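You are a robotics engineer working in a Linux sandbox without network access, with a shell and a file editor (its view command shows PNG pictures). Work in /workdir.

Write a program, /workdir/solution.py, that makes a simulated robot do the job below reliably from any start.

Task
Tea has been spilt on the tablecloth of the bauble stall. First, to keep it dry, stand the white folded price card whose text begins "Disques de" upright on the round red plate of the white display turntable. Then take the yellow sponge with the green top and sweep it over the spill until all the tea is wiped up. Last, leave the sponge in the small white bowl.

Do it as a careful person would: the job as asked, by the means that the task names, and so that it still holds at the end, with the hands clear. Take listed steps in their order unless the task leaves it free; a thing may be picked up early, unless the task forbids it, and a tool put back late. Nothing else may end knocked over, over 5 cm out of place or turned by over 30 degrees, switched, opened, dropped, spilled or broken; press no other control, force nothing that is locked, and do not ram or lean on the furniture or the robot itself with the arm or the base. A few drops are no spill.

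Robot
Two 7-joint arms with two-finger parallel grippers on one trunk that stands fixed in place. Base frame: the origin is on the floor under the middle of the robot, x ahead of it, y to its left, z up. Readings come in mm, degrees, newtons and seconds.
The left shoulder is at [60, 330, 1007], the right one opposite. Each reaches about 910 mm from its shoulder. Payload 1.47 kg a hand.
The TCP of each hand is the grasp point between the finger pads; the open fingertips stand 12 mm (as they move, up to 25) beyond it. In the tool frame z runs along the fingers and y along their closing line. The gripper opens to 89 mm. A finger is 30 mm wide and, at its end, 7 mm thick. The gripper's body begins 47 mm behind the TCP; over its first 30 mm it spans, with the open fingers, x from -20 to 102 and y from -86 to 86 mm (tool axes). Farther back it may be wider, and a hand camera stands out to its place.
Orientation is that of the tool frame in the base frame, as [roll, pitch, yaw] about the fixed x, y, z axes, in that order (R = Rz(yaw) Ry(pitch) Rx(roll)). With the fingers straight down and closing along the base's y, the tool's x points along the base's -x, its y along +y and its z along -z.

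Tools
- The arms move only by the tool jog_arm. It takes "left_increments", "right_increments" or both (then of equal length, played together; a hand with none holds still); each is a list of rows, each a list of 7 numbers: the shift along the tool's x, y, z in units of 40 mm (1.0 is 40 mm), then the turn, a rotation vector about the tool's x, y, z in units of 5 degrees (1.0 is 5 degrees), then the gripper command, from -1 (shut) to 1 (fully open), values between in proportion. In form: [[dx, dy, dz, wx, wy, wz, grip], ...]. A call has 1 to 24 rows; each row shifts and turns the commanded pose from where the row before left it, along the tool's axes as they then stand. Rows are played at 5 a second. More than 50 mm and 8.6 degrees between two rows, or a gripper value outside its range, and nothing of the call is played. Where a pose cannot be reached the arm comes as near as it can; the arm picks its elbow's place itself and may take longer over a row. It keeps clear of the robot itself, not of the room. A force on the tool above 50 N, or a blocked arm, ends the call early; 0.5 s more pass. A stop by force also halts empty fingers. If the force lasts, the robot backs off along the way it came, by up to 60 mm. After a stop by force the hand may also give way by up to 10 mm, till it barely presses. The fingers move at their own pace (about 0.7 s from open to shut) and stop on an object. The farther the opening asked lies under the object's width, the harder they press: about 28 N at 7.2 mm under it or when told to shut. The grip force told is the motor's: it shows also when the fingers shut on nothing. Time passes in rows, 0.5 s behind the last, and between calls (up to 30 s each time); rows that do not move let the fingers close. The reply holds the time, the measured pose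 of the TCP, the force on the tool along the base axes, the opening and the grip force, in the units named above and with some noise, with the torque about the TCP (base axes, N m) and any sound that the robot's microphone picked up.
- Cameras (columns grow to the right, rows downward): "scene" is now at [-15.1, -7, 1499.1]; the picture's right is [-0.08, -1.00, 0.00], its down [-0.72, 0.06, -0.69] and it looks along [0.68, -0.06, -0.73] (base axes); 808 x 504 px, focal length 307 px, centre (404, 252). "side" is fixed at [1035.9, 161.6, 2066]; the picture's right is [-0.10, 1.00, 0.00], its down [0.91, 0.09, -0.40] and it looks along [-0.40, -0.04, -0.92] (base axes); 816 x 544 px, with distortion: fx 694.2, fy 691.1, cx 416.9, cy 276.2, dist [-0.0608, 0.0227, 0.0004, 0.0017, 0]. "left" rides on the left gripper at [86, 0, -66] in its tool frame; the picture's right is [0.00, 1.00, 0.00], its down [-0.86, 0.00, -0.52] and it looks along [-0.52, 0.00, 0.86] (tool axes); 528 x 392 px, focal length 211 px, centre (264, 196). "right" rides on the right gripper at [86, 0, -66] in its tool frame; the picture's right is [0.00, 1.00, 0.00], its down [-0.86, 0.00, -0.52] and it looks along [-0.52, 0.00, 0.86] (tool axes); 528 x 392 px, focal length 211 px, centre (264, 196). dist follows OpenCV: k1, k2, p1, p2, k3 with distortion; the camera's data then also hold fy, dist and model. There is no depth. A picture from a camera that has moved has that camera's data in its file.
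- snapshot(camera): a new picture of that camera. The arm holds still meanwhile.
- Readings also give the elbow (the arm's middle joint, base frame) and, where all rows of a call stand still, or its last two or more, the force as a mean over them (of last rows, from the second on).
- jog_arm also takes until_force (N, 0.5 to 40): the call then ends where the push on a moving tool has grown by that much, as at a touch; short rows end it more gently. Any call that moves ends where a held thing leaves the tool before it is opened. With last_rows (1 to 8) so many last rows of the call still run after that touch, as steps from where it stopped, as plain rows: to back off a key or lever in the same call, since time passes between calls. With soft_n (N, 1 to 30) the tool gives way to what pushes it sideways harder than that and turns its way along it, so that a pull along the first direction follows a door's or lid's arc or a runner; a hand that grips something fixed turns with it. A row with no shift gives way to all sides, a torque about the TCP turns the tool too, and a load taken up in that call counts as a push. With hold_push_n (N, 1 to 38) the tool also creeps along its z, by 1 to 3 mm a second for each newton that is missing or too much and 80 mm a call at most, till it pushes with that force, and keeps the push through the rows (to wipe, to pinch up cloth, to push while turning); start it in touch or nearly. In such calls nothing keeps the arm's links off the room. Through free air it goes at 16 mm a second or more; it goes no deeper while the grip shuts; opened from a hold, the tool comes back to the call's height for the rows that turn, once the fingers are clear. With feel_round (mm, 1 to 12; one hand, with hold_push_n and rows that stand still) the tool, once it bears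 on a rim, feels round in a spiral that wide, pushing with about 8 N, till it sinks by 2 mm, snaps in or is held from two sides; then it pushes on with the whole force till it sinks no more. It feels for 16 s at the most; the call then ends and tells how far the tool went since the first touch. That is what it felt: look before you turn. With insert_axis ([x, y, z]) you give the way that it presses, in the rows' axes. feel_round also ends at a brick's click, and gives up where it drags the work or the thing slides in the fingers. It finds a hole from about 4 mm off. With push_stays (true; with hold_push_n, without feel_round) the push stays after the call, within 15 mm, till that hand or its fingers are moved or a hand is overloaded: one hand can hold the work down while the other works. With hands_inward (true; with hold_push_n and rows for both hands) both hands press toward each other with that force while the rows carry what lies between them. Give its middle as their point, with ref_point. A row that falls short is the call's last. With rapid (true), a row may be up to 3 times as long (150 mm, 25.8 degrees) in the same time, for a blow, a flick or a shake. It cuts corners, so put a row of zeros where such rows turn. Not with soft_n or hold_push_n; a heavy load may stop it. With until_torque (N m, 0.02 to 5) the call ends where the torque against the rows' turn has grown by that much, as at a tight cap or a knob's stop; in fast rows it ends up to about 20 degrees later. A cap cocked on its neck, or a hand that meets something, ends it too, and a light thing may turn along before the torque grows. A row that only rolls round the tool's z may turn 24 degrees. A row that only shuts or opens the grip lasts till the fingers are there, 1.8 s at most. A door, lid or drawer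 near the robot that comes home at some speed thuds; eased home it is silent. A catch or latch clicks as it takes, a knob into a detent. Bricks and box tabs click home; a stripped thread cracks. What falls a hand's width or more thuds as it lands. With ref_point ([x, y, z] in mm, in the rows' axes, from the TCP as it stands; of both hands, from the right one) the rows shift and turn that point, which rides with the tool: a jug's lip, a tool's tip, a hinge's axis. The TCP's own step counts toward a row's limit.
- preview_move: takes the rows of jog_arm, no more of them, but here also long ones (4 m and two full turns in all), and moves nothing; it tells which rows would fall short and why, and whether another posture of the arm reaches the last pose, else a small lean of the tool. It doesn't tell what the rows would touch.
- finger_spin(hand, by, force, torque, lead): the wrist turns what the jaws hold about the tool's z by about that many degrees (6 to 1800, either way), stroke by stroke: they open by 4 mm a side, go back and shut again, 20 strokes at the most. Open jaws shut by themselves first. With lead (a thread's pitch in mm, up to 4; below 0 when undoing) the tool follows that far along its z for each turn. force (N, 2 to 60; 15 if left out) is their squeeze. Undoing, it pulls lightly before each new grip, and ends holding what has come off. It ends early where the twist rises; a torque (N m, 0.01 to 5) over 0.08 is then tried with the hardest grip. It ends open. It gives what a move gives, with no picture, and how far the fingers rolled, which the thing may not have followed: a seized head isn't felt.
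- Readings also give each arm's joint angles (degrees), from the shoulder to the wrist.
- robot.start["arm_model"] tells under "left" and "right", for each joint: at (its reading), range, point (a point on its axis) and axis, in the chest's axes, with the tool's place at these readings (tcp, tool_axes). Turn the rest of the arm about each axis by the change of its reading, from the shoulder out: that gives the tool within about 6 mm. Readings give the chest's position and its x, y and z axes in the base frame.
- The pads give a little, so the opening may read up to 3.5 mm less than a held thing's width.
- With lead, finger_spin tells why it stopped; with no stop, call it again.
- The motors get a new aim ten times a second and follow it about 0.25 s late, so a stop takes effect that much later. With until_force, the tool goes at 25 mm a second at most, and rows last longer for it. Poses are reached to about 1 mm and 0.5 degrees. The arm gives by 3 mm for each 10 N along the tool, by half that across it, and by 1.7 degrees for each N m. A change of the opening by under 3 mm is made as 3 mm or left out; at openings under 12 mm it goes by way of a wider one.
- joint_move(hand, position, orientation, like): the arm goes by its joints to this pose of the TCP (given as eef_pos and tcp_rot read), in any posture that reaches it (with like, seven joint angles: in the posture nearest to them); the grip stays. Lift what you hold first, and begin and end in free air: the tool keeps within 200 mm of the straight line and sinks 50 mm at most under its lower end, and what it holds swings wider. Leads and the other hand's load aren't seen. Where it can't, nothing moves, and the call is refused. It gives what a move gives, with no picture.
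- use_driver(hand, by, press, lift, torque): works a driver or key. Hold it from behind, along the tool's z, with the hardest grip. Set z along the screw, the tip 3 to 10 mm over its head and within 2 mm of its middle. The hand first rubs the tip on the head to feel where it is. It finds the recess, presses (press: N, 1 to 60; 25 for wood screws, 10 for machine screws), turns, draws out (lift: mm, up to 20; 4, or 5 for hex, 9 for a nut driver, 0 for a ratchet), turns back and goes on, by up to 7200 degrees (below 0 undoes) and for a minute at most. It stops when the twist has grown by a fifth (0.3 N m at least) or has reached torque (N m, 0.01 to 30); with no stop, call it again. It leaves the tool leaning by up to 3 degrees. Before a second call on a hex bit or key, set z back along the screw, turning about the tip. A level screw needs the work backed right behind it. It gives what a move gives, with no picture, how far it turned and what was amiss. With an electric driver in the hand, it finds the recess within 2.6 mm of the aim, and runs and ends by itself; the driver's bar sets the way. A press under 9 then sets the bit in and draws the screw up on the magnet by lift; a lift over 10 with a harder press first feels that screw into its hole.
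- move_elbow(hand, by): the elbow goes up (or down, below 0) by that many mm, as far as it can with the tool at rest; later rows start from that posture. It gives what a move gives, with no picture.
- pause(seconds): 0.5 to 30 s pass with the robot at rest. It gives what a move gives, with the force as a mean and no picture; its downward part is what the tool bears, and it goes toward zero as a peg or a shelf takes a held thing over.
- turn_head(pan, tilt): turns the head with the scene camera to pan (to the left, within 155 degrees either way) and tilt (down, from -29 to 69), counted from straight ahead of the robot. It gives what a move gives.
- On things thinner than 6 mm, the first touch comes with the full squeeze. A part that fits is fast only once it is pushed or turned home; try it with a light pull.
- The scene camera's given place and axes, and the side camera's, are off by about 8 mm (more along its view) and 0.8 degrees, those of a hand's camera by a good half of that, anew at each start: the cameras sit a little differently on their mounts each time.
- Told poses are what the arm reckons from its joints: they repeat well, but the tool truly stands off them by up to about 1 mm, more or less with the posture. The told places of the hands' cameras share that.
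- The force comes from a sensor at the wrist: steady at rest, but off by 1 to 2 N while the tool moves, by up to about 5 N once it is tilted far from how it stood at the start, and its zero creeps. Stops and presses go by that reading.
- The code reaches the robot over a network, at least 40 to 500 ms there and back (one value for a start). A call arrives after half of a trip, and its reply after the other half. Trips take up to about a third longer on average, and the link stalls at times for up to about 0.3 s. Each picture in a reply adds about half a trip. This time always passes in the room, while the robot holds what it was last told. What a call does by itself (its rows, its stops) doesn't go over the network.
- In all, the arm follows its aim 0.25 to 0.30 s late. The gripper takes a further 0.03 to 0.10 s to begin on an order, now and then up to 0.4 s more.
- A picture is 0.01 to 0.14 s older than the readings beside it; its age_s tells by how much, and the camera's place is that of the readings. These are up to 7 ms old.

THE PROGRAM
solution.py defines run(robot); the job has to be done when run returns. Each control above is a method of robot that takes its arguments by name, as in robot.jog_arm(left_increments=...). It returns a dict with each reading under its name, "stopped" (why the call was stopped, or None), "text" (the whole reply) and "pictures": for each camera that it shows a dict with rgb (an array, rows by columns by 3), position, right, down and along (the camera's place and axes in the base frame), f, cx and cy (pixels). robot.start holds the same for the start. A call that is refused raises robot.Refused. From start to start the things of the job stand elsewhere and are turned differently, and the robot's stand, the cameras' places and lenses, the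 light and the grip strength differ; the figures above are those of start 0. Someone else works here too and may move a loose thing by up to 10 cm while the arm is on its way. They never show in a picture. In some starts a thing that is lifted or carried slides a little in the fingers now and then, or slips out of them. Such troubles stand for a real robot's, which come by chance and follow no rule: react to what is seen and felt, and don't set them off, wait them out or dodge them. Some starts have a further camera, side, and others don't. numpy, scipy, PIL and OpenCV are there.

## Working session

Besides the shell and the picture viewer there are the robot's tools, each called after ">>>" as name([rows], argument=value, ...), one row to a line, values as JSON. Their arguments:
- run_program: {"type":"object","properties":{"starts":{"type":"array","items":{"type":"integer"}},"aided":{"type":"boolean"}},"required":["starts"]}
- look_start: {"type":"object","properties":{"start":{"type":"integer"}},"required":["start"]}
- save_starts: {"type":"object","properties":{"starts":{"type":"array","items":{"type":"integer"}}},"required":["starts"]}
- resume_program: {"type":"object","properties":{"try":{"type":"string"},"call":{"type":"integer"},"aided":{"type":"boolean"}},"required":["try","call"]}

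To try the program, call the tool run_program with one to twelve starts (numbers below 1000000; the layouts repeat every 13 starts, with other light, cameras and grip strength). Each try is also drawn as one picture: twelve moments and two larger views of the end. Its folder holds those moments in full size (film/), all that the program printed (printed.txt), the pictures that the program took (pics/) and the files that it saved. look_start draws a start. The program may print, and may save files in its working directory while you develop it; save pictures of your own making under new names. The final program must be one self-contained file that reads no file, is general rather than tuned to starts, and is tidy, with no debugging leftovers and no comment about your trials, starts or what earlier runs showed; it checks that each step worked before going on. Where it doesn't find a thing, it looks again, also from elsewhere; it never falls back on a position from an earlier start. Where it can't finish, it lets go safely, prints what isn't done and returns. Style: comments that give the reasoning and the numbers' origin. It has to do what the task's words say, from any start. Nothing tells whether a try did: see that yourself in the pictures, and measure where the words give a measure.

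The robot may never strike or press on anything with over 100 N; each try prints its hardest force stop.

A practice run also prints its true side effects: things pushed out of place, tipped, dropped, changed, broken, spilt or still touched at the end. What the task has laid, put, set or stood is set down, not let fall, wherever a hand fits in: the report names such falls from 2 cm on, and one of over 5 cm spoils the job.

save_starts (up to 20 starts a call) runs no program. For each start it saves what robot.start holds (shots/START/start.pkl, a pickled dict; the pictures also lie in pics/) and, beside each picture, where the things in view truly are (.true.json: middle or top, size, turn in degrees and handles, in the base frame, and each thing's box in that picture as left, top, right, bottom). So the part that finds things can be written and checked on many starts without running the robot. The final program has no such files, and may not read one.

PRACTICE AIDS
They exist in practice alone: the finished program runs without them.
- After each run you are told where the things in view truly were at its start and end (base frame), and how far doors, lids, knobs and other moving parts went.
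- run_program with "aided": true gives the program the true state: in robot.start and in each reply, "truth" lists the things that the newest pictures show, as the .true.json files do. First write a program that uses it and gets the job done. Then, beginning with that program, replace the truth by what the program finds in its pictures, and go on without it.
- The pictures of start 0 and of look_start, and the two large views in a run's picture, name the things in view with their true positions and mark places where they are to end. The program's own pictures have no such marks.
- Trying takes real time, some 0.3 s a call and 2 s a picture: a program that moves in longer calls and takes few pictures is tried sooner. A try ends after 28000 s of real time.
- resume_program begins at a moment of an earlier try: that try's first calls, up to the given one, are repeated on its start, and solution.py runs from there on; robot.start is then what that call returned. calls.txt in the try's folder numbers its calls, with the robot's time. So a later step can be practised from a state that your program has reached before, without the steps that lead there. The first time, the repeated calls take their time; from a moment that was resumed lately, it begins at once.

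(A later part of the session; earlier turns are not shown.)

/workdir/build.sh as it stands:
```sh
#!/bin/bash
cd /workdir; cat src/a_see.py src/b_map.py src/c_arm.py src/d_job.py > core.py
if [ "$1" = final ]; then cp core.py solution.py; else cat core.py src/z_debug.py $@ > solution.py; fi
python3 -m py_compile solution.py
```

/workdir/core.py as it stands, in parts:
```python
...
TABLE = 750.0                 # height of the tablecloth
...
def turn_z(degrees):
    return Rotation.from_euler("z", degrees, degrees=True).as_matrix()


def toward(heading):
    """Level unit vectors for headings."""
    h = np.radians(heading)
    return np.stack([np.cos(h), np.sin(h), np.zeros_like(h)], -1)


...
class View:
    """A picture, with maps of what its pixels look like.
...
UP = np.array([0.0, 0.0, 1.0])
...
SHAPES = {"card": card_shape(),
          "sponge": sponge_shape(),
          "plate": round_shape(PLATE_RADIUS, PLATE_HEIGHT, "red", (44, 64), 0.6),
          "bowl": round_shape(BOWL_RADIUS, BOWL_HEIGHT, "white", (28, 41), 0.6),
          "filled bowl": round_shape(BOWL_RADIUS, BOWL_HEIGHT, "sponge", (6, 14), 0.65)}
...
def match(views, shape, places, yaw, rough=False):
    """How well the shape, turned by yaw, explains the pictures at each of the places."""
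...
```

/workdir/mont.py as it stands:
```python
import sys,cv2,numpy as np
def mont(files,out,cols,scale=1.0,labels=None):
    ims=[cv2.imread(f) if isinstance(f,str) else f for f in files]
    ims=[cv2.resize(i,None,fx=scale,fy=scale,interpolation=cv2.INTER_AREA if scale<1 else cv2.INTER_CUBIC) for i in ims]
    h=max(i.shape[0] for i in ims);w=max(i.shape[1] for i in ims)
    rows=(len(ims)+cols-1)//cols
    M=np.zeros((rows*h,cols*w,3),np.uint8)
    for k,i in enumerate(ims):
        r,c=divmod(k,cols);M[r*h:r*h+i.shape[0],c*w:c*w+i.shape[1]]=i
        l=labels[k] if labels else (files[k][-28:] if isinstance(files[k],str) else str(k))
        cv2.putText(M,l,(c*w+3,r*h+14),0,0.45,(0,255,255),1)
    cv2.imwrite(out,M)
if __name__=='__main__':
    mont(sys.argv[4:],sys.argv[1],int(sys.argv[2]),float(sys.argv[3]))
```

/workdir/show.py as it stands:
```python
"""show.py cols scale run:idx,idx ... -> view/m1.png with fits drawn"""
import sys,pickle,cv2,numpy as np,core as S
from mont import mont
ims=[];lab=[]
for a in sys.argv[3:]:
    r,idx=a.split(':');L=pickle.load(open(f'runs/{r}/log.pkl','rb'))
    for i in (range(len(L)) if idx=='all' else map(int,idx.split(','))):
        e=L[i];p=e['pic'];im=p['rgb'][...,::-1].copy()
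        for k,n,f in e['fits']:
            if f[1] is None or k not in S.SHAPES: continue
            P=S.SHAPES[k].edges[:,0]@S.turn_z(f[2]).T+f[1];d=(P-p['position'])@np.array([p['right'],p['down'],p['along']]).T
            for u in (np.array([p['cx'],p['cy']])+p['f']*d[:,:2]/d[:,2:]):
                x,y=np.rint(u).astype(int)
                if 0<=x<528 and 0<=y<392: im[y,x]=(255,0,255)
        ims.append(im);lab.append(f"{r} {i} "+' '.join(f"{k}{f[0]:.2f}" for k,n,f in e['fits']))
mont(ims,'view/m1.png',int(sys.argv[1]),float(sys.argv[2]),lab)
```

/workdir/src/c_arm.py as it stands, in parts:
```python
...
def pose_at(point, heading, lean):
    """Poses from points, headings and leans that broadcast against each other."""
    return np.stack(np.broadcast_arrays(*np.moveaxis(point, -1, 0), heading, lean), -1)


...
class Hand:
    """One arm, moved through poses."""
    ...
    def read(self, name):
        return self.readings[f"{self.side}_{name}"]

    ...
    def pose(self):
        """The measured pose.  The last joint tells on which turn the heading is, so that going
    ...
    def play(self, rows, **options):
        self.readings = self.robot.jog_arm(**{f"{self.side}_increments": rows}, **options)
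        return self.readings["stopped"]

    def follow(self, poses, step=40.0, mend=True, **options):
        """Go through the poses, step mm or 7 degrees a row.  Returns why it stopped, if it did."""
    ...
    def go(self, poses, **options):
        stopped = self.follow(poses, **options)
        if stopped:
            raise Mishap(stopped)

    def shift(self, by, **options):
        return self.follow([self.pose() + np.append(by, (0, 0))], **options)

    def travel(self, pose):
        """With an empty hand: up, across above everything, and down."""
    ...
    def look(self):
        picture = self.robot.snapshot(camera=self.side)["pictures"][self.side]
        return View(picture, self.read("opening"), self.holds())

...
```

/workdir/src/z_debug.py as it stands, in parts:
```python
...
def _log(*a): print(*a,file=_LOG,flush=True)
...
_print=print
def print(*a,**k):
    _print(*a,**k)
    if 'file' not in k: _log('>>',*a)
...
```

View /workdir/view/m1.png

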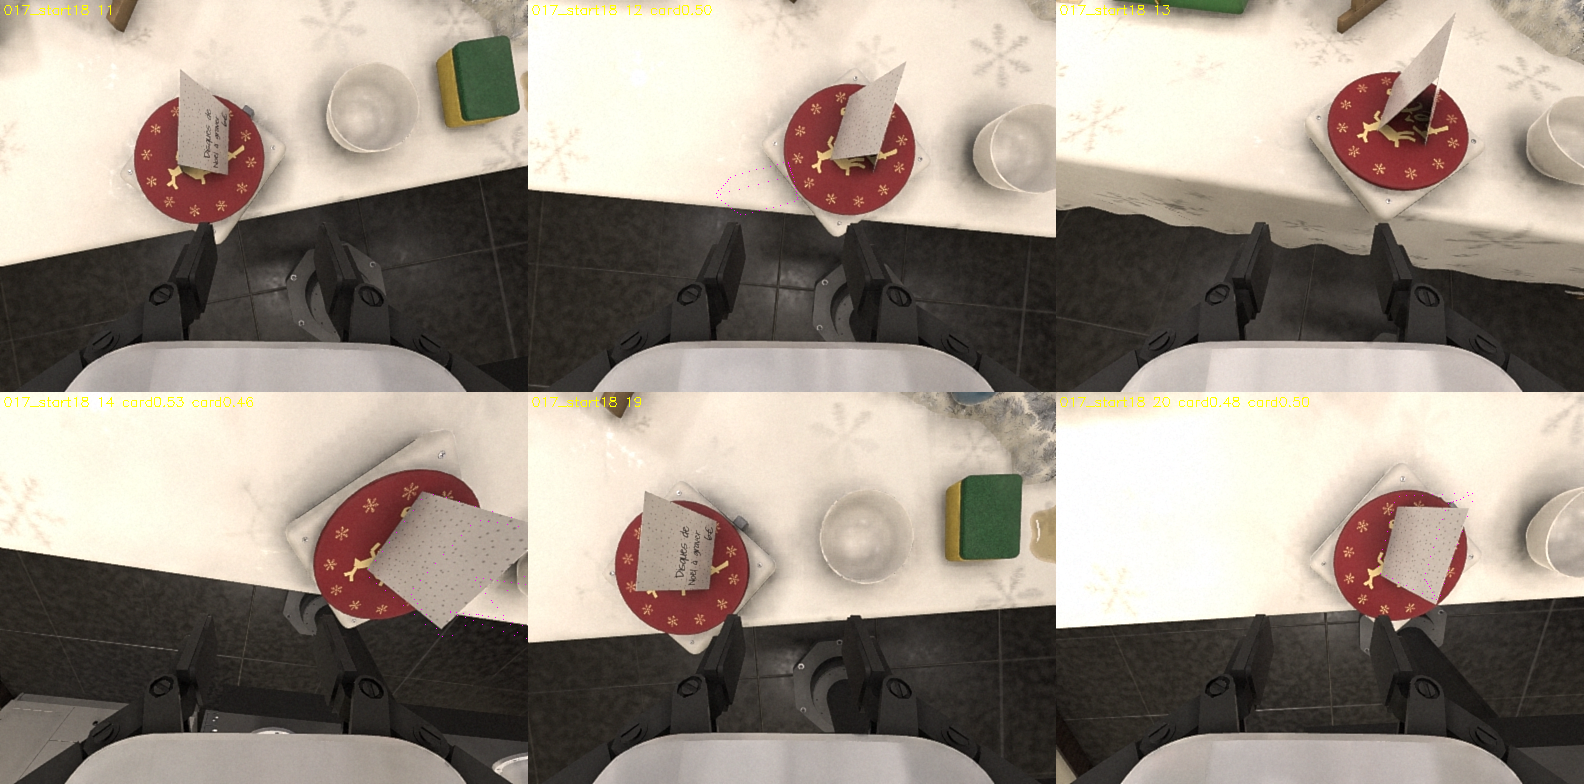

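```bash
cd /workdir; export OMP_NUM_THREADS=1 OPENBLAS_NUM_THREADS=1; python3 - <<'E'
import pickle,json,glob,numpy as np,cv2,core as S
for s in range(13):
    for f in sorted(glob.glob(f'shots/{s}/**/*scene.true.json',recursive=True)):
        T=json.load(open(f)); T=T['things'] if isinstance(T,dict) and 'things' in T else T
        for t in T:
            if 'disc price' in t['name'] : print(s,{k:v for k,v in t.items() if k not in('name','box')})
L=pickle.load(open('runs/017_start18/log.pkl','rb'))
ims=[]
for i in (11,12,13,14,19,20):
    e=L[i];p=e['pic'];t=e['truth']['christmas disc price card']
    v=S.View(p,62)
    pl=np.array(t['centre'])-[0,0,37]
    print(i,t['centre'],t['yaw'],S.match([v],S.SHAPES['card'],pl[None],t['yaw']))
    im=cv2.resize(p['rgb'][...,::-1],None,fx=3,fy=3,interpolation=cv2.INTER_CUBIC)
    P=S.SHAPES['card'].edges[:,0]@S.turn_z(t['yaw']).T+pl;d=(P-p['position'])@np.array([p['right'],p['down'],p['along']]).T
    U=(np.array([p['cx'],p['cy']])+p['f']*d[:,:2]/d[:,2:]+0.5)*3
    for u in U: cv2.circle(im,tuple(int(x) for x in u),2,(255,0,255),-1)
    c=np.clip(U.mean(0).astype(int),240,[528*3-240,392*3-240])
    w=cv2.resize(np.uint8((v.surface['white'].clip(-1,1)+1)*127),None,fx=3,fy=3)
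    ims.append(np.vstack([im[c[1]-240:c[1]+240,c[0]-240:c[0]+240],cv2.cvtColor(w[c[1]-240:c[1]+240,c[0]-240:c[0]+240],cv2.COLOR_GRAY2BGR)]))
cv2.imwrite('view/m1.png',cv2.resize(np.hstack(ims),None,fx=.65,fy=.65,interpolation=cv2.INTER_AREA))
E
```

```text
0 {'centre': [600.0, -243.0, 787.0], 'size': [74.0, 51.0, 74.0], 'yaw': -159.0, 'tilt': 0, 'foot_top_z': [750.0, 824.0]}
1 {'centre': [516.0, -231.0, 787.0], 'size': [74.0, 51.0, 74.0], 'yaw': -59.0, 'tilt': 0, 'foot_top_z': [750.0, 824.0]}
2 {'centre': [461.0, -222.0, 787.0], 'size': [74.0, 51.0, 74.0], 'yaw': -93.0, 'tilt': 0, 'foot_top_z': [750.0, 824.0]}
3 {'centre': [524.0, -343.0, 787.0], 'size': [74.0, 51.0, 74.0], 'yaw': -47.0, 'tilt': 0, 'foot_top_z': [750.0, 824.0]}
4 {'centre': [522.0, -217.0, 787.0], 'size': [74.0, 51.0, 74.0], 'yaw': 3.0, 'tilt': 0, 'foot_top_z': [750.0, 824.0]}
5 {'centre': [617.0, -298.0, 787.0], 'size': [74.0, 51.0, 74.0], 'yaw': -56.0, 'tilt': 0, 'foot_top_z': [750.0, 824.0]}
6 {'centre': [464.0, -216.0, 787.0], 'size': [74.0, 51.0, 74.0], 'yaw': 70.0, 'tilt': 0, 'foot_top_z': [750.0, 824.0]}
7 {'centre': [554.0, -313.0, 787.0], 'size': [74.0, 51.0, 74.0], 'yaw': 74.0, 'tilt': 0, 'foot_top_z': [750.0, 824.0]}
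8 {'centre': [558.0, -283.0, 787.0], 'size': [74.0, 51.0, 74.0], 'yaw': 97.0, 'tilt': 0, 'foot_top_z': [750.0, 824.0]}
9 {'centre': [527.0, -251.0, 787.0], 'size': [74.0, 51.0, 74.0], 'yaw': -81.0, 'tilt': 0, 'foot_top_z': [750.0, 824.0]}
10 {'centre': [565.0, -303.0, 787.0], 'size': [74.0, 51.0, 74.0], 'yaw': -56.0, 'tilt': 0, 'foot_top_z': [750.0, 824.0]}
11 {'centre': [558.0, -246.0, 787.0], 'size': [74.0, 51.0, 74.0], 'yaw': 161.0, 'tilt': 0, 'foot_top_z': [750.0, 824.0]}
12 {'centre': [511.0, -295.0, 787.0], 'size': [74.0, 51.0, 74.0], 'yaw': 92.0, 'tilt': 0, 'foot_top_z': [750.0, 824.0]}
11 [578.0, 297.0, 833.0] -12.0 [0.38075437]
12 [578.0, 297.0, 833.0] -12.0 [0.22759176]
13 [578.0, 297.0, 833.0] -12.0 [0.32208622]
14 [578.0, 297.0, 833.0] -12.0 [0.20244326]
19 [578.0, 297.0, 833.0] -12.0 [0.37649526]
20 [578.0, 297.0, 833.0] -12.0 [0.23717346]
```

View /workdir/view/m1.png

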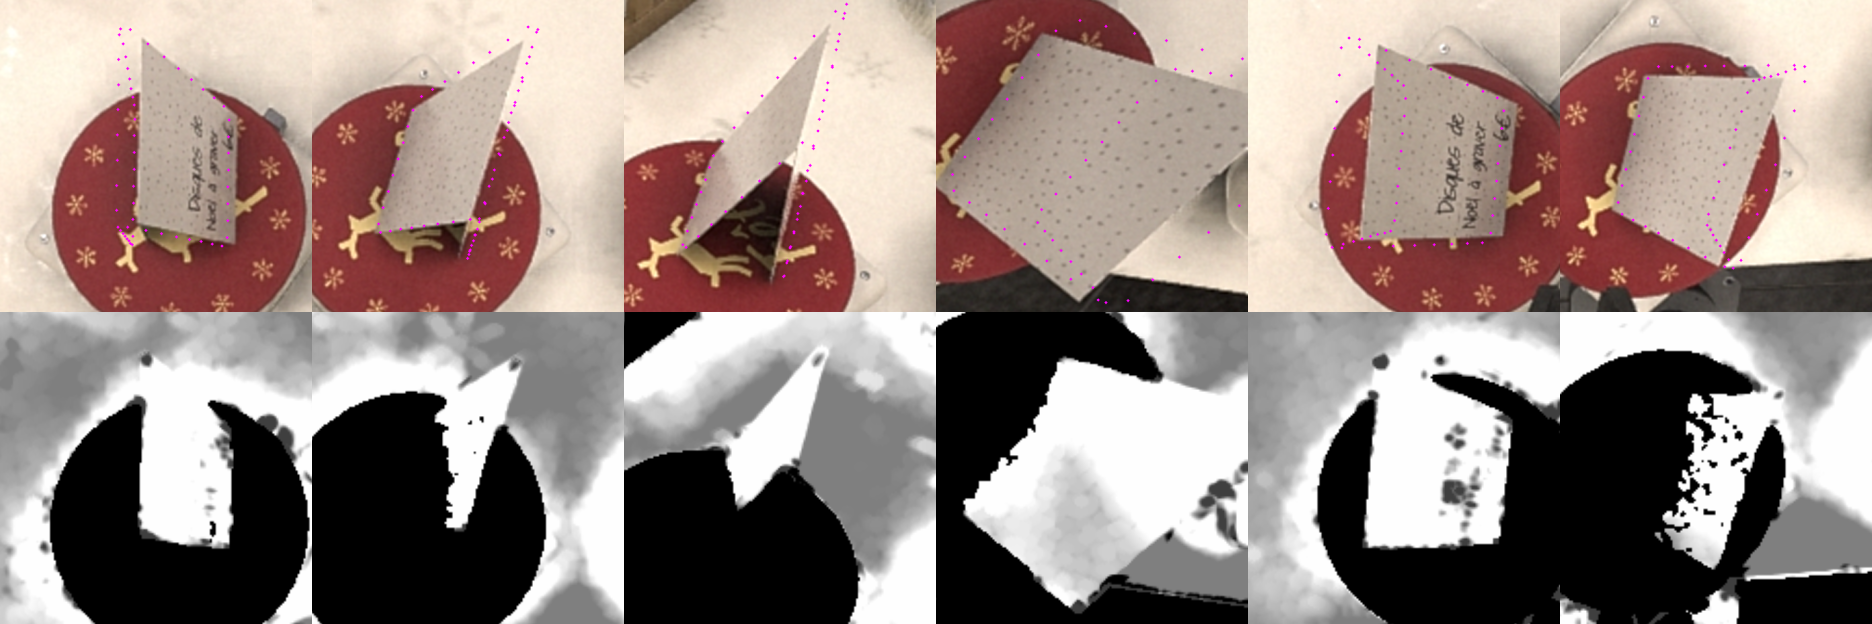

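```bash
cd /workdir; export OMP_NUM_THREADS=1 OPENBLAS_NUM_THREADS=1; python3 show.py 3 1 017_start19:19,20,22 017_start20:15,16,18 017_start22:8,9,11; python3 - <<'E'
import pickle
for r,i in ((19,20),(20,16),(22,9)):
    L=pickle.load(open(f'runs/017_start{r}/log.pkl','rb')); T=L[i]['truth']
    for n in ('christmas disc price card','turntable','weighing bowl','sponge'): print(r,{k:v for k,v in T[n].items() if k not in('box',)})
E
```

```text
19 {'name': 'christmas disc price card', 'centre': [581.0, 373.0, 762.0], 'size': [74.0, 51.0, 74.0], 'yaw': -173.0, 'tilt': 109, 'foot_top_z': [726.0, 798.0]}
19 {'name': 'turntable', 'top': [567.0, 522.0, 796.0], 'size': [110.0, 110.0], 'yaw': -43.0}
19 {'name': 'weighing bowl', 'centre': [516.0, 170.0, 774.0], 'size': [100.0, 98.0, 49.0], 'yaw': -91.0, 'tilt': 0, 'foot_top_z': [750.0, 799.0]}
19 {'name': 'sponge', 'centre': [506.0, 37.0, 766.0], 'corners': [[560.0, 33.0, 753.0], [530.0, 85.0, 753.0], [452.0, 41.0, 779.0], [482.0, -11.0, 753.0]], 'top_z': 782.0}
20 {'name': 'christmas disc price card', 'centre': [653.0, 171.0, 762.0], 'size': [74.0, 51.0, 74.0], 'yaw': -10.0, 'tilt': 109, 'foot_top_z': [726.0, 798.0]}
20 {'name': 'turntable', 'top': [632.0, 407.0, 796.0], 'size': [110.0, 110.0], 'yaw': -145.0}
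20 {'name': 'weighing bowl', 'centre': [555.0, 166.0, 774.0], 'size': [100.0, 98.0, 49.0], 'yaw': -93.0, 'tilt': 0, 'foot_top_z': [750.0, 799.0]}
20 {'name': 'sponge', 'centre': [621.0, -41.0, 766.0], 'corners': [[673.0, -26.0, 753.0], [587.0, 1.0, 767.0], [569.0, -56.0, 753.0], [655.0, -83.0, 753.0]], 'top_z': 782.0}
22 {'name': 'christmas disc price card', 'centre': [597.0, 211.0, 762.0], 'size': [74.0, 51.0, 74.0], 'yaw': -19.0, 'tilt': 109, 'foot_top_z': [726.0, 798.0]}
22 {'name': 'turntable', 'top': [560.0, 397.0, 796.0], 'size': [110.0, 110.0], 'yaw': -85.0}
22 {'name': 'weighing bowl', 'centre': [720.0, 179.0, 774.0], 'size': [100.0, 98.0, 49.0], 'yaw': -38.0, 'tilt': 0, 'foot_top_z': [750.0, 799.0]}
22 {'name': 'sponge', 'centre': [618.0, -11.0, 766.0], 'corners': [[672.0, -16.0, 753.0], [643.0, 37.0, 767.0], [564.0, -7.0, 779.0], [593.0, -59.0, 753.0]], 'top_z': 782.0}
```

View /workdir/view/m1.png

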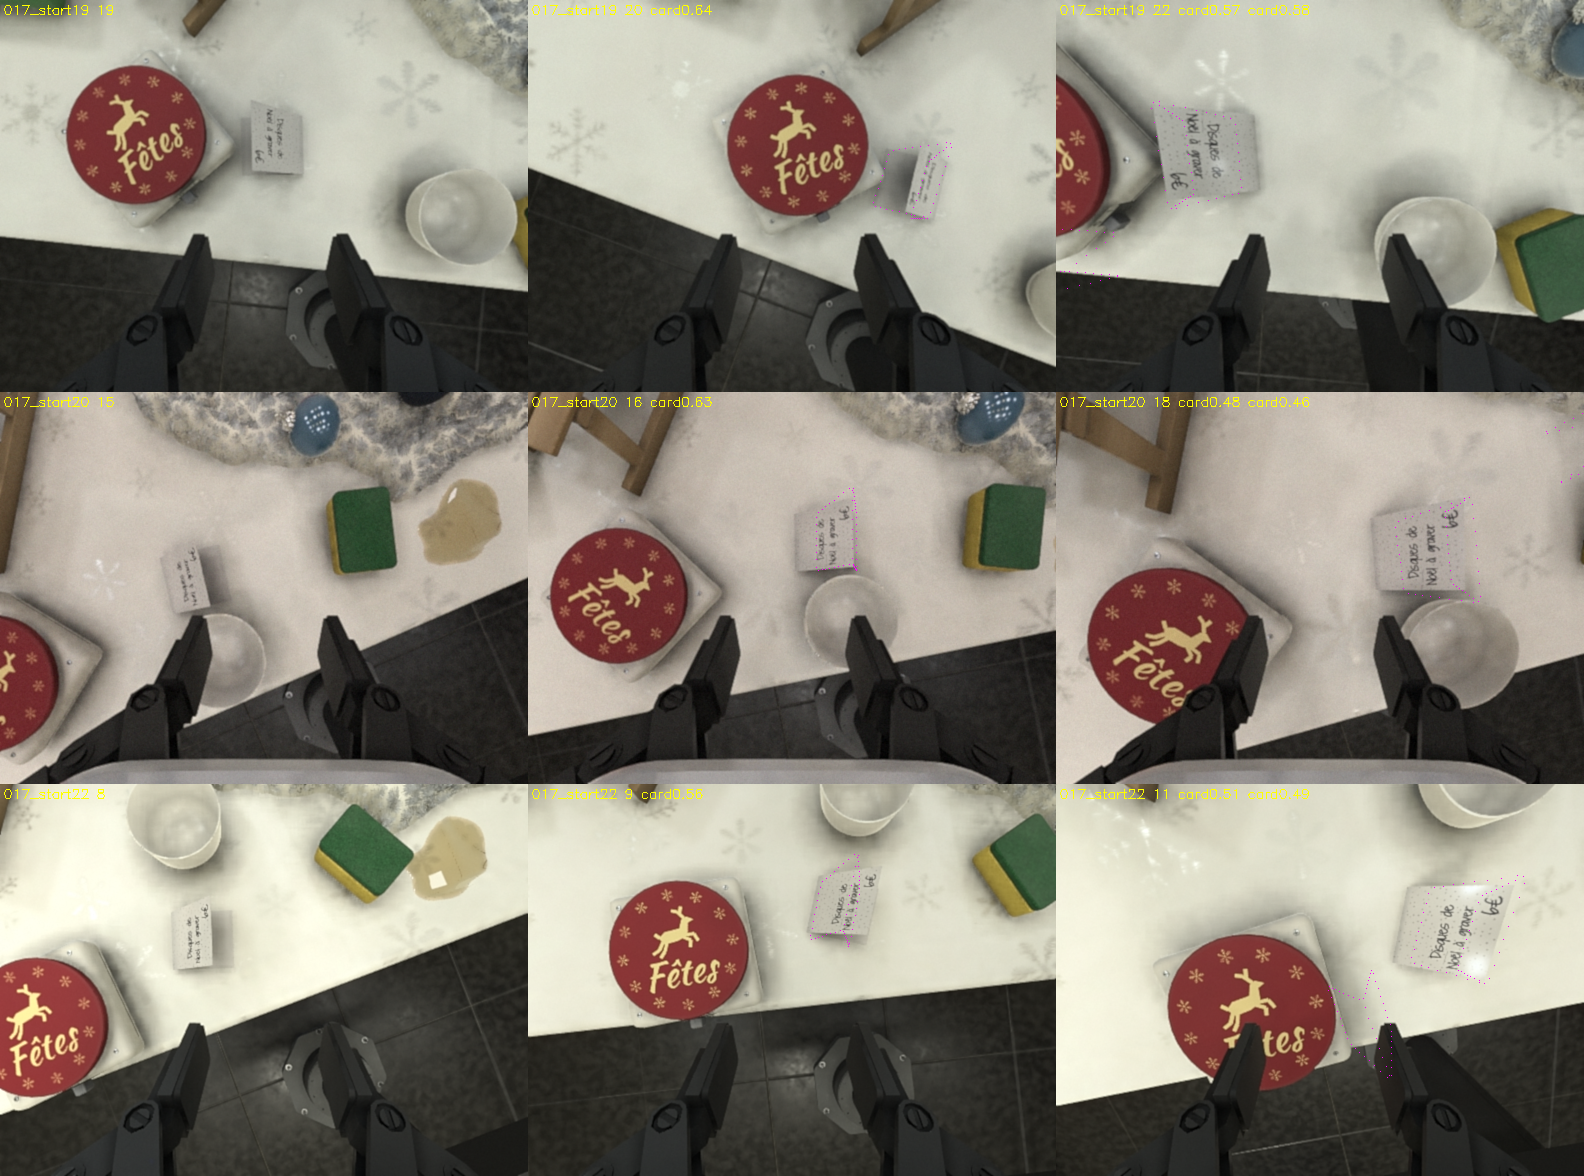

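```bash
cd /workdir; sed -n 28,42p runs/017_start22/calls.txt | cut -c1-150; cat > exp.py <<'E'


def _card():
    t=_TR['christmas disc price card']; return np.array(t['centre']),t['yaw'],t['tilt']
def _exp(robot):
    h=Hand(robot,'left'); h.opening=30
    h.shift((0,0,40)); h.look()
    c,yaw,tilt=_card(); n=toward(yaw+90.0)
    P=c-43.3*n; P[2]=TABLE
    tip=24-12*(30/89)**2
    def at(th,dz=0):
        a=np.radians(th-19); E=P+51*(-np.sin(a)*n+np.cos(a)*UP)
        return pose_at(E-9*n+(tip+dz)*UP,yaw+90.0,0.0)
    h.travel(at(0,30)); h.go([at(0,6)])
    _print(h.follow([at(0,-6)],step=1.5,until_force=1.5),h.pose(),at(0),h.read('force'),_card())
    dz=h.pose()[2]-at(0)[2]
    for a,b in((0,12),(12,24),(24,36)):
        s=h.follow([at(t,dz) for t in np.linspace(a,b,5)[1:]],step=1.5,hold_push_n=3); h.look()
        _print(b,s,h.pose().round(1),at(b,dz).round(1),h.read('force'),_card())
    for a,b in((36,50),(50,65),(65,80),(80,90)):
        s=h.follow([at(t,dz) for t in np.linspace(a,b,5)[1:]],step=2,until_force=5); h.look()
        _print(b,s,h.pose().round(1),at(b,dz).round(1),h.read('force'),_card())
    h.shift(-25*n); h.shift(80*UP); h.look(); _print(_card())
_run=_exp
E
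./build.sh exp.py
```

```text
28 60.8 s jog_arm
29 62.7 s jog_arm
30 64.9 s jog_arm
31 66.2 s jog_arm
32 71.4 s jog_arm
33 72.8 s pause
34 74.3 s pause
35 76.1 s jog_arm
36 77.6 s jog_arm
37 79.1 s jog_arm
38 79.4 s snapshot
39 81.2 s jog_arm
40 81.5 s snapshot
41 84.4 s jog_arm
42 84.7 s snapshot
```

>>> resume_program(try="017_start22", call=36, aided=true)

```text
start 22: the program ran to its end; ended at 98 s after 11 calls; force stops 0; side effects: card left tipped; sponge was laid on the spill, not wiped over it; picture: runs/018_start22/film.png
truly, at the start (base frame, mm): christmas disc price card middle [527.0, -251.0, 787.0], turned -81.0 degrees; turntable top [560.0, 397.0, 796.0], turned -85.0 degrees; sponge middle [618.0, -11.0, 766.0]; weighing bowl middle [720.0, 179.0, 774.0], turned -38.0 degrees; turntable plate middle [560.0, 397.0, 792.0], turned to 0.0 degrees (shut 0.0, open 360.0); turntable switch middle [478.0, 397.0, 767.0], slid to 0.0 (shut 0.0, open 14.0); display turntable middle [560.0, 397.0, 768.0], turned -85.0 degrees; bauble middle [741.0, -97.0, 814.0], turned -27.0 degrees; bauble cap middle [757.0, -65.0, 823.0], turned -27.0 degrees; acrylic disc middle [644.0, -337.0, 751.0], turned -52.0 degrees; bauble cap middle [764.0, 51.0, 795.0], turned -25.0 degrees; bauble middle [749.0, 20.0, 786.0], turned -25.0 degrees; acrylic disc middle [567.0, -403.0, 751.0], turned -60.0 degrees; bauble middle [770.0, -203.0, 787.0], turned -32.0 degrees; bauble cap middle [788.0, -173.0, 794.0], turned -32.0 degrees; bauble middle [753.0, -273.0, 790.0], turned -33.0 degrees
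truly, at the end (base frame, mm): christmas disc price card middle [597.0, 210.0, 762.0], turned -19.0 degrees; turntable top [560.0, 397.0, 796.0], turned -85.0 degrees; sponge middle [618.0, -11.0, 766.0]; weighing bowl middle [720.0, 179.0, 774.0], turned -38.0 degrees; bauble cap middle [764.0, 51.0, 795.0], turned -25.0 degrees; bauble middle [749.0, 20.0, 786.0], turned -25.0 degrees; turntable plate middle [560.0, 397.0, 792.0], turned to 0.0 degrees (shut 0.0, open 360.0); display turntable middle [560.0, 397.0, 768.0], turned -85.0 degrees; bauble cap middle [757.0, -65.0, 823.0], turned -27.0 degrees; wooden peg middle [463.0, -463.0, 746.0], turned -90.0 degrees; bauble middle [741.0, -97.0, 814.0], turned -27.0 degrees; eighteen euro price card middle [535.0, -598.0, 753.0], turned -86.0 degrees; bauble middle [857.0, -7.0, 788.0], turned -51.0 degrees; bauble cap middle [643.0, -630.0, 830.0], turned -56.0 degrees; bauble middle [903.0, 89.0, 789.0], turned -37.0 degrees; bauble middle [629.0, -622.0, 797.0], turned -56.0 degrees
truly, parts that move: turntable plate turns from 0 (shut) to 360 (open) degrees: 0 at the start, 0 to 0 on the way, 0 at the end; turntable switch slides from 0 (shut) to 14 (open) mm: 0 at the start, 0 to 0 on the way, 0 at the end
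stopped in row 5 (left hand): the force on the tool changed by as much as was asked; the commanded pose now lies on the row's line, as far along as the tool got [ 5.853e+02  1.771e+02  8.237e+02  7.090e+01 -1.000e-01] [585.3785113  177.24874612 820.85798315  71.           0.        ] [-0.3, 0.1, 0.6] (array([598., 211., 762.]), -19.0, 109)
12 None [ 5.821e+02  1.672e+02  8.212e+02  7.140e+01 -1.000e-01] [582.  167.4 826.1  71.    0. ] [-0.4, 0.2, 0.2] (array([597., 210., 762.]), -19.0, 109)
Traceback (most recent call last):
  File "solution.py", line 1173, in run
    try: _run(_Spy(robot))
         ~~~~^^^^^^^^^^^^^
  File "solution.py", line 1193, in _exp
    s=h.follow([at(t,dz) for t in np.linspace(a,b,5)[1:]],step=1.5,hold_push_n=3); h.look()
  File "solution.py", line 559, in follow
    return self.follow(targets[first + len(rows) - 1:], step, False, **options)
           ~~~~~~~~~~~^^^^^^^^^^^^^^^^^^^^^^^^^^^^^^^^^^^^^^^^^^^^^^^^^^^^^^^^^
  File "solution.py", line 560, in follow
    raise Mishap(f"the {self.side} arm fell short")
<run_path>.Mishap: the left arm fell short
```

```bash
cd /workdir; export OMP_NUM_THREADS=1 OPENBLAS_NUM_THREADS=1; cat runs/018_start22/moves.txt | cut -c1-260; python3 show.py 2 1.5 018_start22:all
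```

```text
1 t78.9 l 2  [562.5,205.3,955.0] [-179.9,-39.9,-14.8] [-0.4,-0.1,0.0] 29.6 0.1 q [-20,-7,38,144,32,2,-26]  
2 snap left pic 0 c[597,211,762]y-19.0t109 s[618,-11,766] b[720,179,774] p[560,397,796]
3 pause {'seconds': 0.7}
4 t85.2 l 16  [585.9,177.3,850.5] [-179.9,0.1,70.9] [-0.4,-0.3,0.3] 29.6 0.0 q [-113,-38,120,105,38,59,61]  
5 t86.2 l 1  [585.7,177.3,827.7] [-180.0,0.1,70.9] [-0.6,0.0,0.4] 29.6 0.1 q [-115,-39,122,106,40,56,60]  
6 t88.0 l 9 {'until_force': 1.5} [585.3,177.1,823.7] [-180.0,0.1,70.9] [-0.3,0.1,0.6] 29.6 0.1 q [-115,-40,123,106,40,56,60] stopped in row 5 (left hand): the force on the tool changed by as much c[598,211,762]y-19.0t109 s[618,-11,766] b[720,179,774] p[560,397
7 t90.5 l 8 {'hold_push_n': 3} [582.0,167.1,821.1] [-180.0,0.1,71.4] [-0.6,0.0,0.3] 29.6 0.0 q [-114,-40,123,106,41,56,62]  
8 snap left pic 1 c[597,210,762]y-19.0t109 s[618,-11,766] b[720,179,774] p[560,397,796]
9 pause {'seconds': 0.7}
10 t95.4 l 10 {'hold_push_n': 3} [578.8,156.6,814.0] [-180.0,0.1,70.9] [-0.7,0.2,0.4] 29.6 0.1 q [-113,-41,123,106,41,55,62]  
11 t98.1 l 9 {'hold_push_n': 3} [578.6,158.1,816.3] [-180.0,0.1,70.9] [-0.7,0.1,0.4] 29.6 0.0 q [-113,-40,123,107,41,55,62]  
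```

View /workdir/view/m1.png

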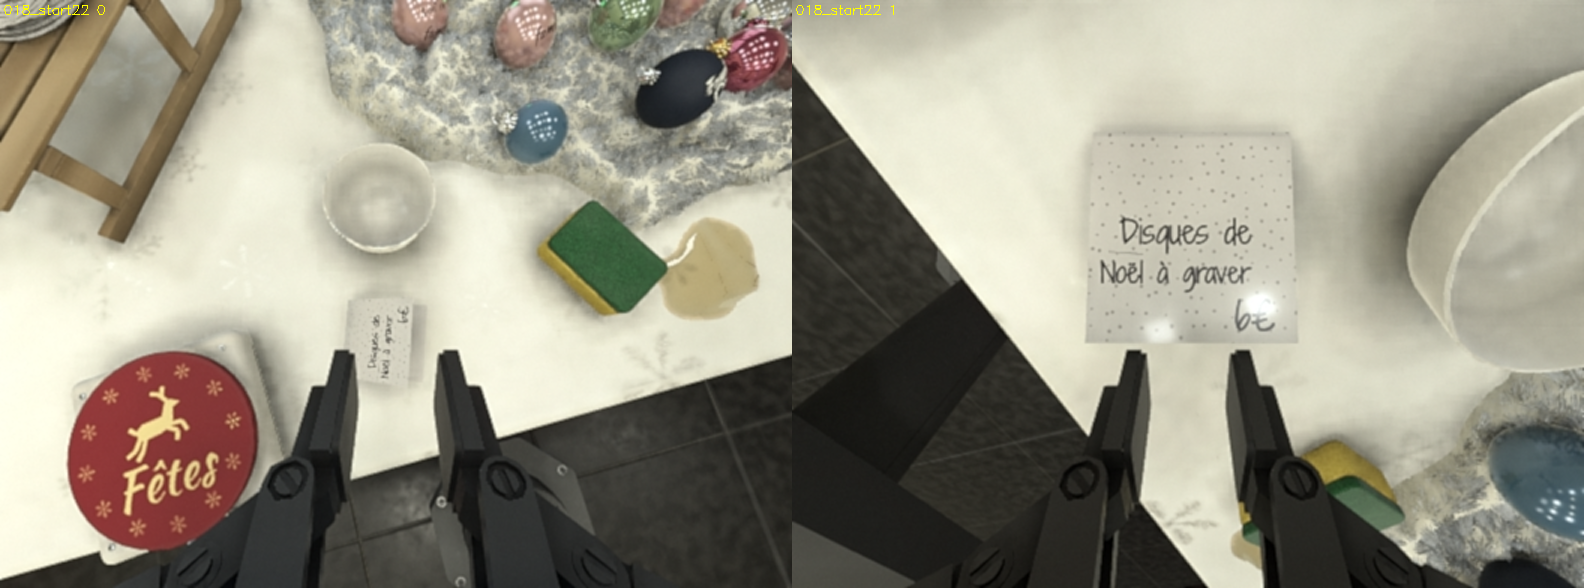

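```bash
cd /workdir; cat > exp.py <<'E'


def _card():
    t=_TR['christmas disc price card']; return np.array(t['centre']),t['yaw'],t['tilt']
def _exp(robot):
    h=Hand(robot,'left'); h.opening=30
    h.shift((0,0,40)); h.look()
    c,yaw,tilt=_card(); n=toward(yaw+90.0)
    P=c-43.3*n; P[2]=TABLE
    tip=24-12*(30/89)**2; g=30/44.5-1
    def at(th,dz=0):
        a=np.radians(th-19); E=P+51*(-np.sin(a)*n+np.cos(a)*UP)
        return pose_at(E-7*n+(tip+dz)*UP,yaw+90.0,0.0)
    def say(*a): _log(*a,h.pose().round(1),h.read('force'),_card())
    h.travel(at(0,30)); h.go([at(0,4)]); say('above',at(0))
    for k in range(2):
        h.play([[0,0,0,0,0,0,g]]*8,hold_push_n=3); say('press')
    for k in range(4):
        h.play([[-1/40,0,0,0,0,0,g]]*7,hold_push_n=3); say('drag')
    h.look()
    dz=0
    for a,b in((36,50),(50,65),(65,80),(80,90)):
        s=h.follow([at(t,dz) for t in np.linspace(a,b,5)[1:]],step=2,until_force=5); h.look()
        say(b,s)
    h.shift(-25*n); h.shift(80*UP); h.look(); _print(_card())
_run=_exp
E
./build.sh exp.py
```

```text
(no output)
```

>>> resume_program(try="017_start22", call=36, aided=true)

```text
start 22: the program ran to its end; ended at 124 s after 29 calls; force stops 0; side effects: sponge was laid on the spill, not wiped over it; picture: runs/019_start22/film.png
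truly, at the start (base frame, mm): christmas disc price card middle [527.0, -251.0, 787.0], turned -81.0 degrees; turntable top [560.0, 397.0, 796.0], turned -85.0 degrees; sponge middle [618.0, -11.0, 766.0]; weighing bowl middle [720.0, 179.0, 774.0], turned -38.0 degrees; turntable plate middle [560.0, 397.0, 792.0], turned to 0.0 degrees (shut 0.0, open 360.0); turntable switch middle [478.0, 397.0, 767.0], slid to 0.0 (shut 0.0, open 14.0); display turntable middle [560.0, 397.0, 768.0], turned -85.0 degrees; bauble middle [741.0, -97.0, 814.0], turned -27.0 degrees; bauble cap middle [757.0, -65.0, 823.0], turned -27.0 degrees; acrylic disc middle [644.0, -337.0, 751.0], turned -52.0 degrees; bauble cap middle [764.0, 51.0, 795.0], turned -25.0 degrees; bauble middle [749.0, 20.0, 786.0], turned -25.0 degrees; acrylic disc middle [567.0, -403.0, 751.0], turned -60.0 degrees; bauble middle [770.0, -203.0, 787.0], turned -32.0 degrees; bauble cap middle [788.0, -173.0, 794.0], turned -32.0 degrees; bauble middle [753.0, -273.0, 790.0], turned -33.0 degrees
truly, at the end (base frame, mm): christmas disc price card middle [581.0, 173.0, 787.0], turned -22.0 degrees; turntable top [560.0, 397.0, 796.0], turned -85.0 degrees; sponge middle [618.0, -11.0, 766.0]; weighing bowl middle [720.0, 179.0, 774.0], turned -38.0 degrees; bauble middle [749.0, 20.0, 786.0], turned -25.0 degrees; bauble cap middle [764.0, 51.0, 795.0], turned -25.0 degrees; bauble cap middle [757.0, -65.0, 823.0], turned -27.0 degrees; bauble middle [741.0, -97.0, 814.0], turned -27.0 degrees; wooden peg middle [463.0, -463.0, 746.0], turned -90.0 degrees; turntable plate middle [560.0, 397.0, 792.0], turned to 0.0 degrees (shut 0.0, open 360.0); eighteen euro price card middle [535.0, -598.0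, 753.0], turned -86.0 degrees; display turntable middle [560.0, 397.0, 768.0], turned -85.0 degrees; bauble middle [857.0, -7.0, 788.0], turned -51.0 degrees; bauble cap middle [643.0, -630.0, 830.0], turned -56.0 degrees; turntable switch middle [478.0, 397.0, 767.0], slid to 0.0 (shut 0.0, open 14.0); bauble middle [629.0, -622.0, 797.0], turned -56.0 degrees
truly, parts that move: turntable plate turns from 0 (shut) to 360 (open) degrees: 0 at the start, 0 to 0 on the way, 0 at the end; turntable switch slides from 0 (shut) to 14 (open) mm: 0 at the start, 0 to 0 on the way, 0 at the end
(array([581., 173., 787.]), -22.0, 0)
```

```bash
cd /workdir; grep -v '^[0-9]* t' runs/019_start22/moves.txt | cut -c1-200
```

```text
2 snap left pic 0 c[597,211,762]y-19.0t109 s[618,-11,766] b[720,179,774] p[560,397,796]
3 pause {'seconds': 0.7}
above [586.02964761 179.13978327 820.85798315  71.           0.        ] [585.9 178.9 824.2  71.2   0. ] [-0.3, 0.0, 0.0] (array([598., 211., 762.]), -19.0, 109)
press [585.4 178.9 821.4  71.3   0. ] [-0.5, 0.1, 2.1] (array([597., 211., 761.]), -19.0, 109)
press [585.4 179.  818.9  71.3   0. ] [-0.3, 0.0, 1.9] (array([597., 211., 760.]), -19.0, 109)
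drag [583.7 172.4 818.8  71.3   0. ] [0.0, 0.9, 3.4] (array([597., 209., 763.]), -19.0, 103)
drag [580.8 165.6 817.8  71.3   0. ] [-0.3, 0.3, 2.6] (array([595., 207., 769.]), -19.0, 93)
drag [578.6 158.6 816.9  71.2  -0. ] [-0.6, -0.2, 2.5] (array([594., 203., 774.]), -19.0, 83)
drag [ 5.765e+02  1.526e+02  8.161e+02  7.120e+01 -1.000e-01] [-0.9, -0.8, 2.8] (array([593., 199., 779.]), -19.0, 74)
12 snap left pic 1 c[593,199,780]y-19.0t73 s[618,-11,766] b[720,179,774] p[560,397,796]
13 pause {'seconds': 0.7}
15 snap left pic 2 c[581,173,787]y-22.0t0 s[618,-11,766] b[720,179,774] p[560,397,796]
16 pause {'seconds': 0.7}
50 None [ 5.722e+02  1.388e+02  8.151e+02  7.120e+01 -1.000e-01] [-0.5, -0.1, 0.1] (array([581., 173., 787.]), -22.0, 0)
18 snap left pic 3 c[581,173,787]y-22.0t0 s[618,-11,766] b[720,179,774] p[560,397,796]
19 pause {'seconds': 0.7}
65 None [5.688e+02 1.289e+02 8.085e+02 7.070e+01 3.000e-01] [-0.6, 0.4, 0.1] (array([581., 173., 787.]), -22.0, 0)
21 snap left pic 4 c[581,173,787]y-22.0t0 s[618,-11,766] b[720,179,774] p[560,397,796]
22 pause {'seconds': 0.7}
80 None [565.5 121.  797.5  71.2  -0. ] [-0.4, 0.1, 0.5] (array([581., 173., 787.]), -22.0, 0)
24 snap left pic 5 c[581,173,787]y-22.0t0 s[618,-11,766] b[720,179,774] p[560,397,796]
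25 pause {'seconds': 0.7}
90 None [565.3 117.8 789.5  70.7   0. ] [-0.5, 0.2, 0.0] (array([581., 173., 787.]), -22.0, 0)
28 snap left pic 6 c[581,173,787]y-22.0t0 s[618,-11,766] b[720,179,774] p[560,397,796]
29 pause {'seconds': 0.7}
```

```bash
cd /workdir; export OMP_NUM_THREADS=1 OPENBLAS_NUM_THREADS=1; nproc; python3 -c "import cv2;print(cv2.__version__, hasattr(cv2,'SIFT_create'))"; cat > t15.py <<'E'
import pickle,sys,glob,itertools,time,numpy as np,cv2,core as S
from scipy.optimize import least_squares
from scipy.spatial.transform import Rotation
sift=cv2.SIFT_create(contrastThreshold=0.02)
def feats(p):
    v=S.View(p,89,True)
    g=cv2.cvtColor(p['rgb'],cv2.COLOR_RGB2GRAY)
    k,d=sift.detectAndCompute(g,np.uint8(v.clear))
    uv=np.array([x.pt for x in k])-0.25
    return v,np.c_[(uv-v.centre)/v.f,np.ones(len(uv))],d
def pairs(F):
    out=[]
    for a,b in itertools.combinations(F,2):
        if np.linalg.norm(a[0].eye-b[0].eye)<30: continue
        M=[m for m,n in cv2.BFMatcher().knnMatch(a[2],b[2],k=2) if m.distance<0.75*n.distance]
        for m in M: out.append(np.vstack([a[1][m.queryIdx],a[0].eye,a[0].axes,b[1][m.trainIdx],b[0].eye,b[0].axes]))
    return np.array(out).reshape(-1,2,5,3)
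def miss(x,P):
    R=Rotation.from_rotvec(x[3:],degrees=True).as_matrix()
    rays=np.einsum('nki,nkij->nkj',P[:,:,0]@R,P[:,:,2:]); eyes=P[:,:,1]+x[:3]@P[:,:,2:]
    base=eyes[:,1]-eyes[:,0]; n=np.cross(base[:,None],rays)
    return 211*(n[:,0]*rays[:,1]).sum(1)/np.linalg.norm(n,axis=(1,2))
def solve(P):
    x=np.zeros(6); sig=np.array([3,3,4,.4,.4,.4])
    for gate,sc in((8,2),(2,0.4)):
        Q=P[abs(miss(x,P))<gate]
        r=least_squares(lambda x:np.r_[miss(x,Q),0.4*x/sig],x,loss='soft_l1',f_scale=sc); x=r.x
    sd=np.sqrt(np.diag(np.linalg.inv(r.jac.T@r.jac)))*0.4
    return x,len(Q),np.median(abs(miss(x,Q))),sd
if __name__=='__main__':
  np.set_printoptions(precision=2,suppress=True,linewidth=150)
  for r in sys.argv[1:]:
    L=pickle.load(open(f'runs/{r}/log.pkl','rb'))
    for hand in('left','right'):
        E=[e for e in L if e['hand']==hand]; F=[feats(e['pic']) for e in E]
        for n in(2,4,6,len(F)):
            if n>len(F): continue
            t=time.time(); P=pairs(F[:n]); print(r,hand,n,*solve(P),round(time.time()-t,1))
E
python3 t15.py 017_start18 017_start20 017_start22
```

```text
1
4.12.0 True
017_start18 left 2 [ 2.2  -0.13 -0.   -0.1   0.54  0.37] 78 0.08979809866133476 [3.31 3.   4.   0.3  0.16 0.39] 0.0
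017_start18 left 4 [ 4.84 -0.11 -2.36  0.12  0.04 -0.33] 241 0.11251609838689369 [2.17 1.66 3.8  0.19 0.13 0.24] 0.1
017_start18 left 6 [ 3.83 -0.36 -3.75  0.18 -0.02 -0.25] 429 0.15148631001056795 [1.79 0.89 3.57 0.09 0.04 0.22] 0.1
017_start18 left 16 [ -1.8    2.22 -16.11   0.22   0.11   0.54] 1892 0.20609945333971705 [0.23 0.25 0.22 0.03 0.02 0.02] 0.3
017_start18 right 2 [-0.53 -0.15 -0.01  0.11 -0.62 -0.09] 27 0.1817397343542735 [2.53 2.97 4.   0.31 0.19 0.3 ] 0.0
017_start18 right 4 [-1.92 -4.82 -4.51 -0.13 -0.78  0.14] 160 0.22981419513127788 [1.33 0.69 0.43 0.09 0.06 0.1 ] 0.1
017_start18 right 6 [-2.49 -4.52 -4.18  0.   -0.68  0.14] 589 0.2507563317797412 [0.2  0.31 0.25 0.04 0.03 0.03] 0.1
017_start18 right 13 [-2.53 -4.23 -4.43  0.03 -0.67  0.21] 2205 0.2518005013958322 [0.12 0.17 0.2  0.02 0.02 0.02] 0.5
017_start20 left 2 [-0.26  0.02 -0.    0.3  -0.13 -0.04] 74 0.08537304279241581 [2.37 2.99 4.   0.44 0.2  0.29] 0.0
017_start20 left 4 [ 5.43  1.96 -5.65  0.71 -0.31 -0.8 ] 80 0.09944802589670228 [2.76 3.87 3.03 0.42 0.19 0.32] 0.0
017_start20 left 6 [ 6.64  1.57 -1.73  0.12  0.21 -0.53] 357 0.1074382722165882 [1.38 1.13 1.36 0.06 0.08 0.1 ] 0.1
017_start20 left 14 [ 0.21  2.51 -2.38  0.11  0.02  0.04] 2486 0.13909634024339187 [0.32 0.23 0.43 0.02 0.01 0.03] 0.3
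017_start20 right 2 [-0.24 -0.04  0.    0.29  0.07 -0.04] 20 0.2654945147764246 [2.47 2.97 4.   0.29 0.16 0.28] 0.0
017_start20 right 4 [ 0.62 -4.68  4.76  0.11 -0.03 -0.07] 61 0.29801577087863285 [2.12 1.39 1.16 0.18 0.09 0.23] 0.0
017_start20 right 6 [ 0.48 -2.89  6.01  0.03 -0.03 -0.17] 99 0.24768006289225697 [0.41 0.64 0.77 0.11 0.09 0.09] 0.0
017_start20 right 19 [ 0.98 -2.46  4.66 -0.01  0.09 -0.13] 1648 0.2501330892092773 [0.14 0.17 0.2  0.03 0.02 0.02] 0.3
017_start22 left 2 [-0.15  0.03  0.    0.08 -0.54 -0.02] 85 0.10137033509594198 [2.31 2.99 4.   0.3  0.2  0.27] 0.0
017_start22 left 4 [-1.52 -4.83  1.22  0.12 -0.56  0.08] 158 0.11276982537970856 [1.32 0.73 2.71 0.1  0.15 0.13] 0.0
017_start22 left 6 [ 0.91 -4.1   3.89 -0.13 -0.27 -0.03] 613 0.10929662696990246 [1.06 0.58 2.66 0.05 0.06 0.12] 0.1
017_start22 left 16 [-0.23 -4.48  0.92 -0.06 -0.23  0.14] 2975 0.14193377240210736 [0.18 0.18 0.27 0.02 0.01 0.02] 0.3
017_start22 right 2 [-1.64 -0.38  0.    0.31 -0.56 -0.31] 28 0.13446612683655024 [3.04 3.01 4.   0.3  0.1  0.34] 0.0
017_start22 right 4 [ 0.5   0.47  0.67 -0.04 -0.25 -0.06] 90 0.1858260126133836 [1.48 0.84 0.86 0.12 0.08 0.17] 0.0
017_start22 right 6 [-0.75  1.2   1.09 -0.11 -0.22  0.09] 235 0.1705866149845211 [1.19 0.64 0.62 0.09 0.05 0.14] 0.1
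017_start22 right 8 [ 0.44  0.57  0.84 -0.03 -0.2  -0.01] 725 0.1964705243685343 [0.62 0.42 0.48 0.05 0.04 0.07] 0.2
```

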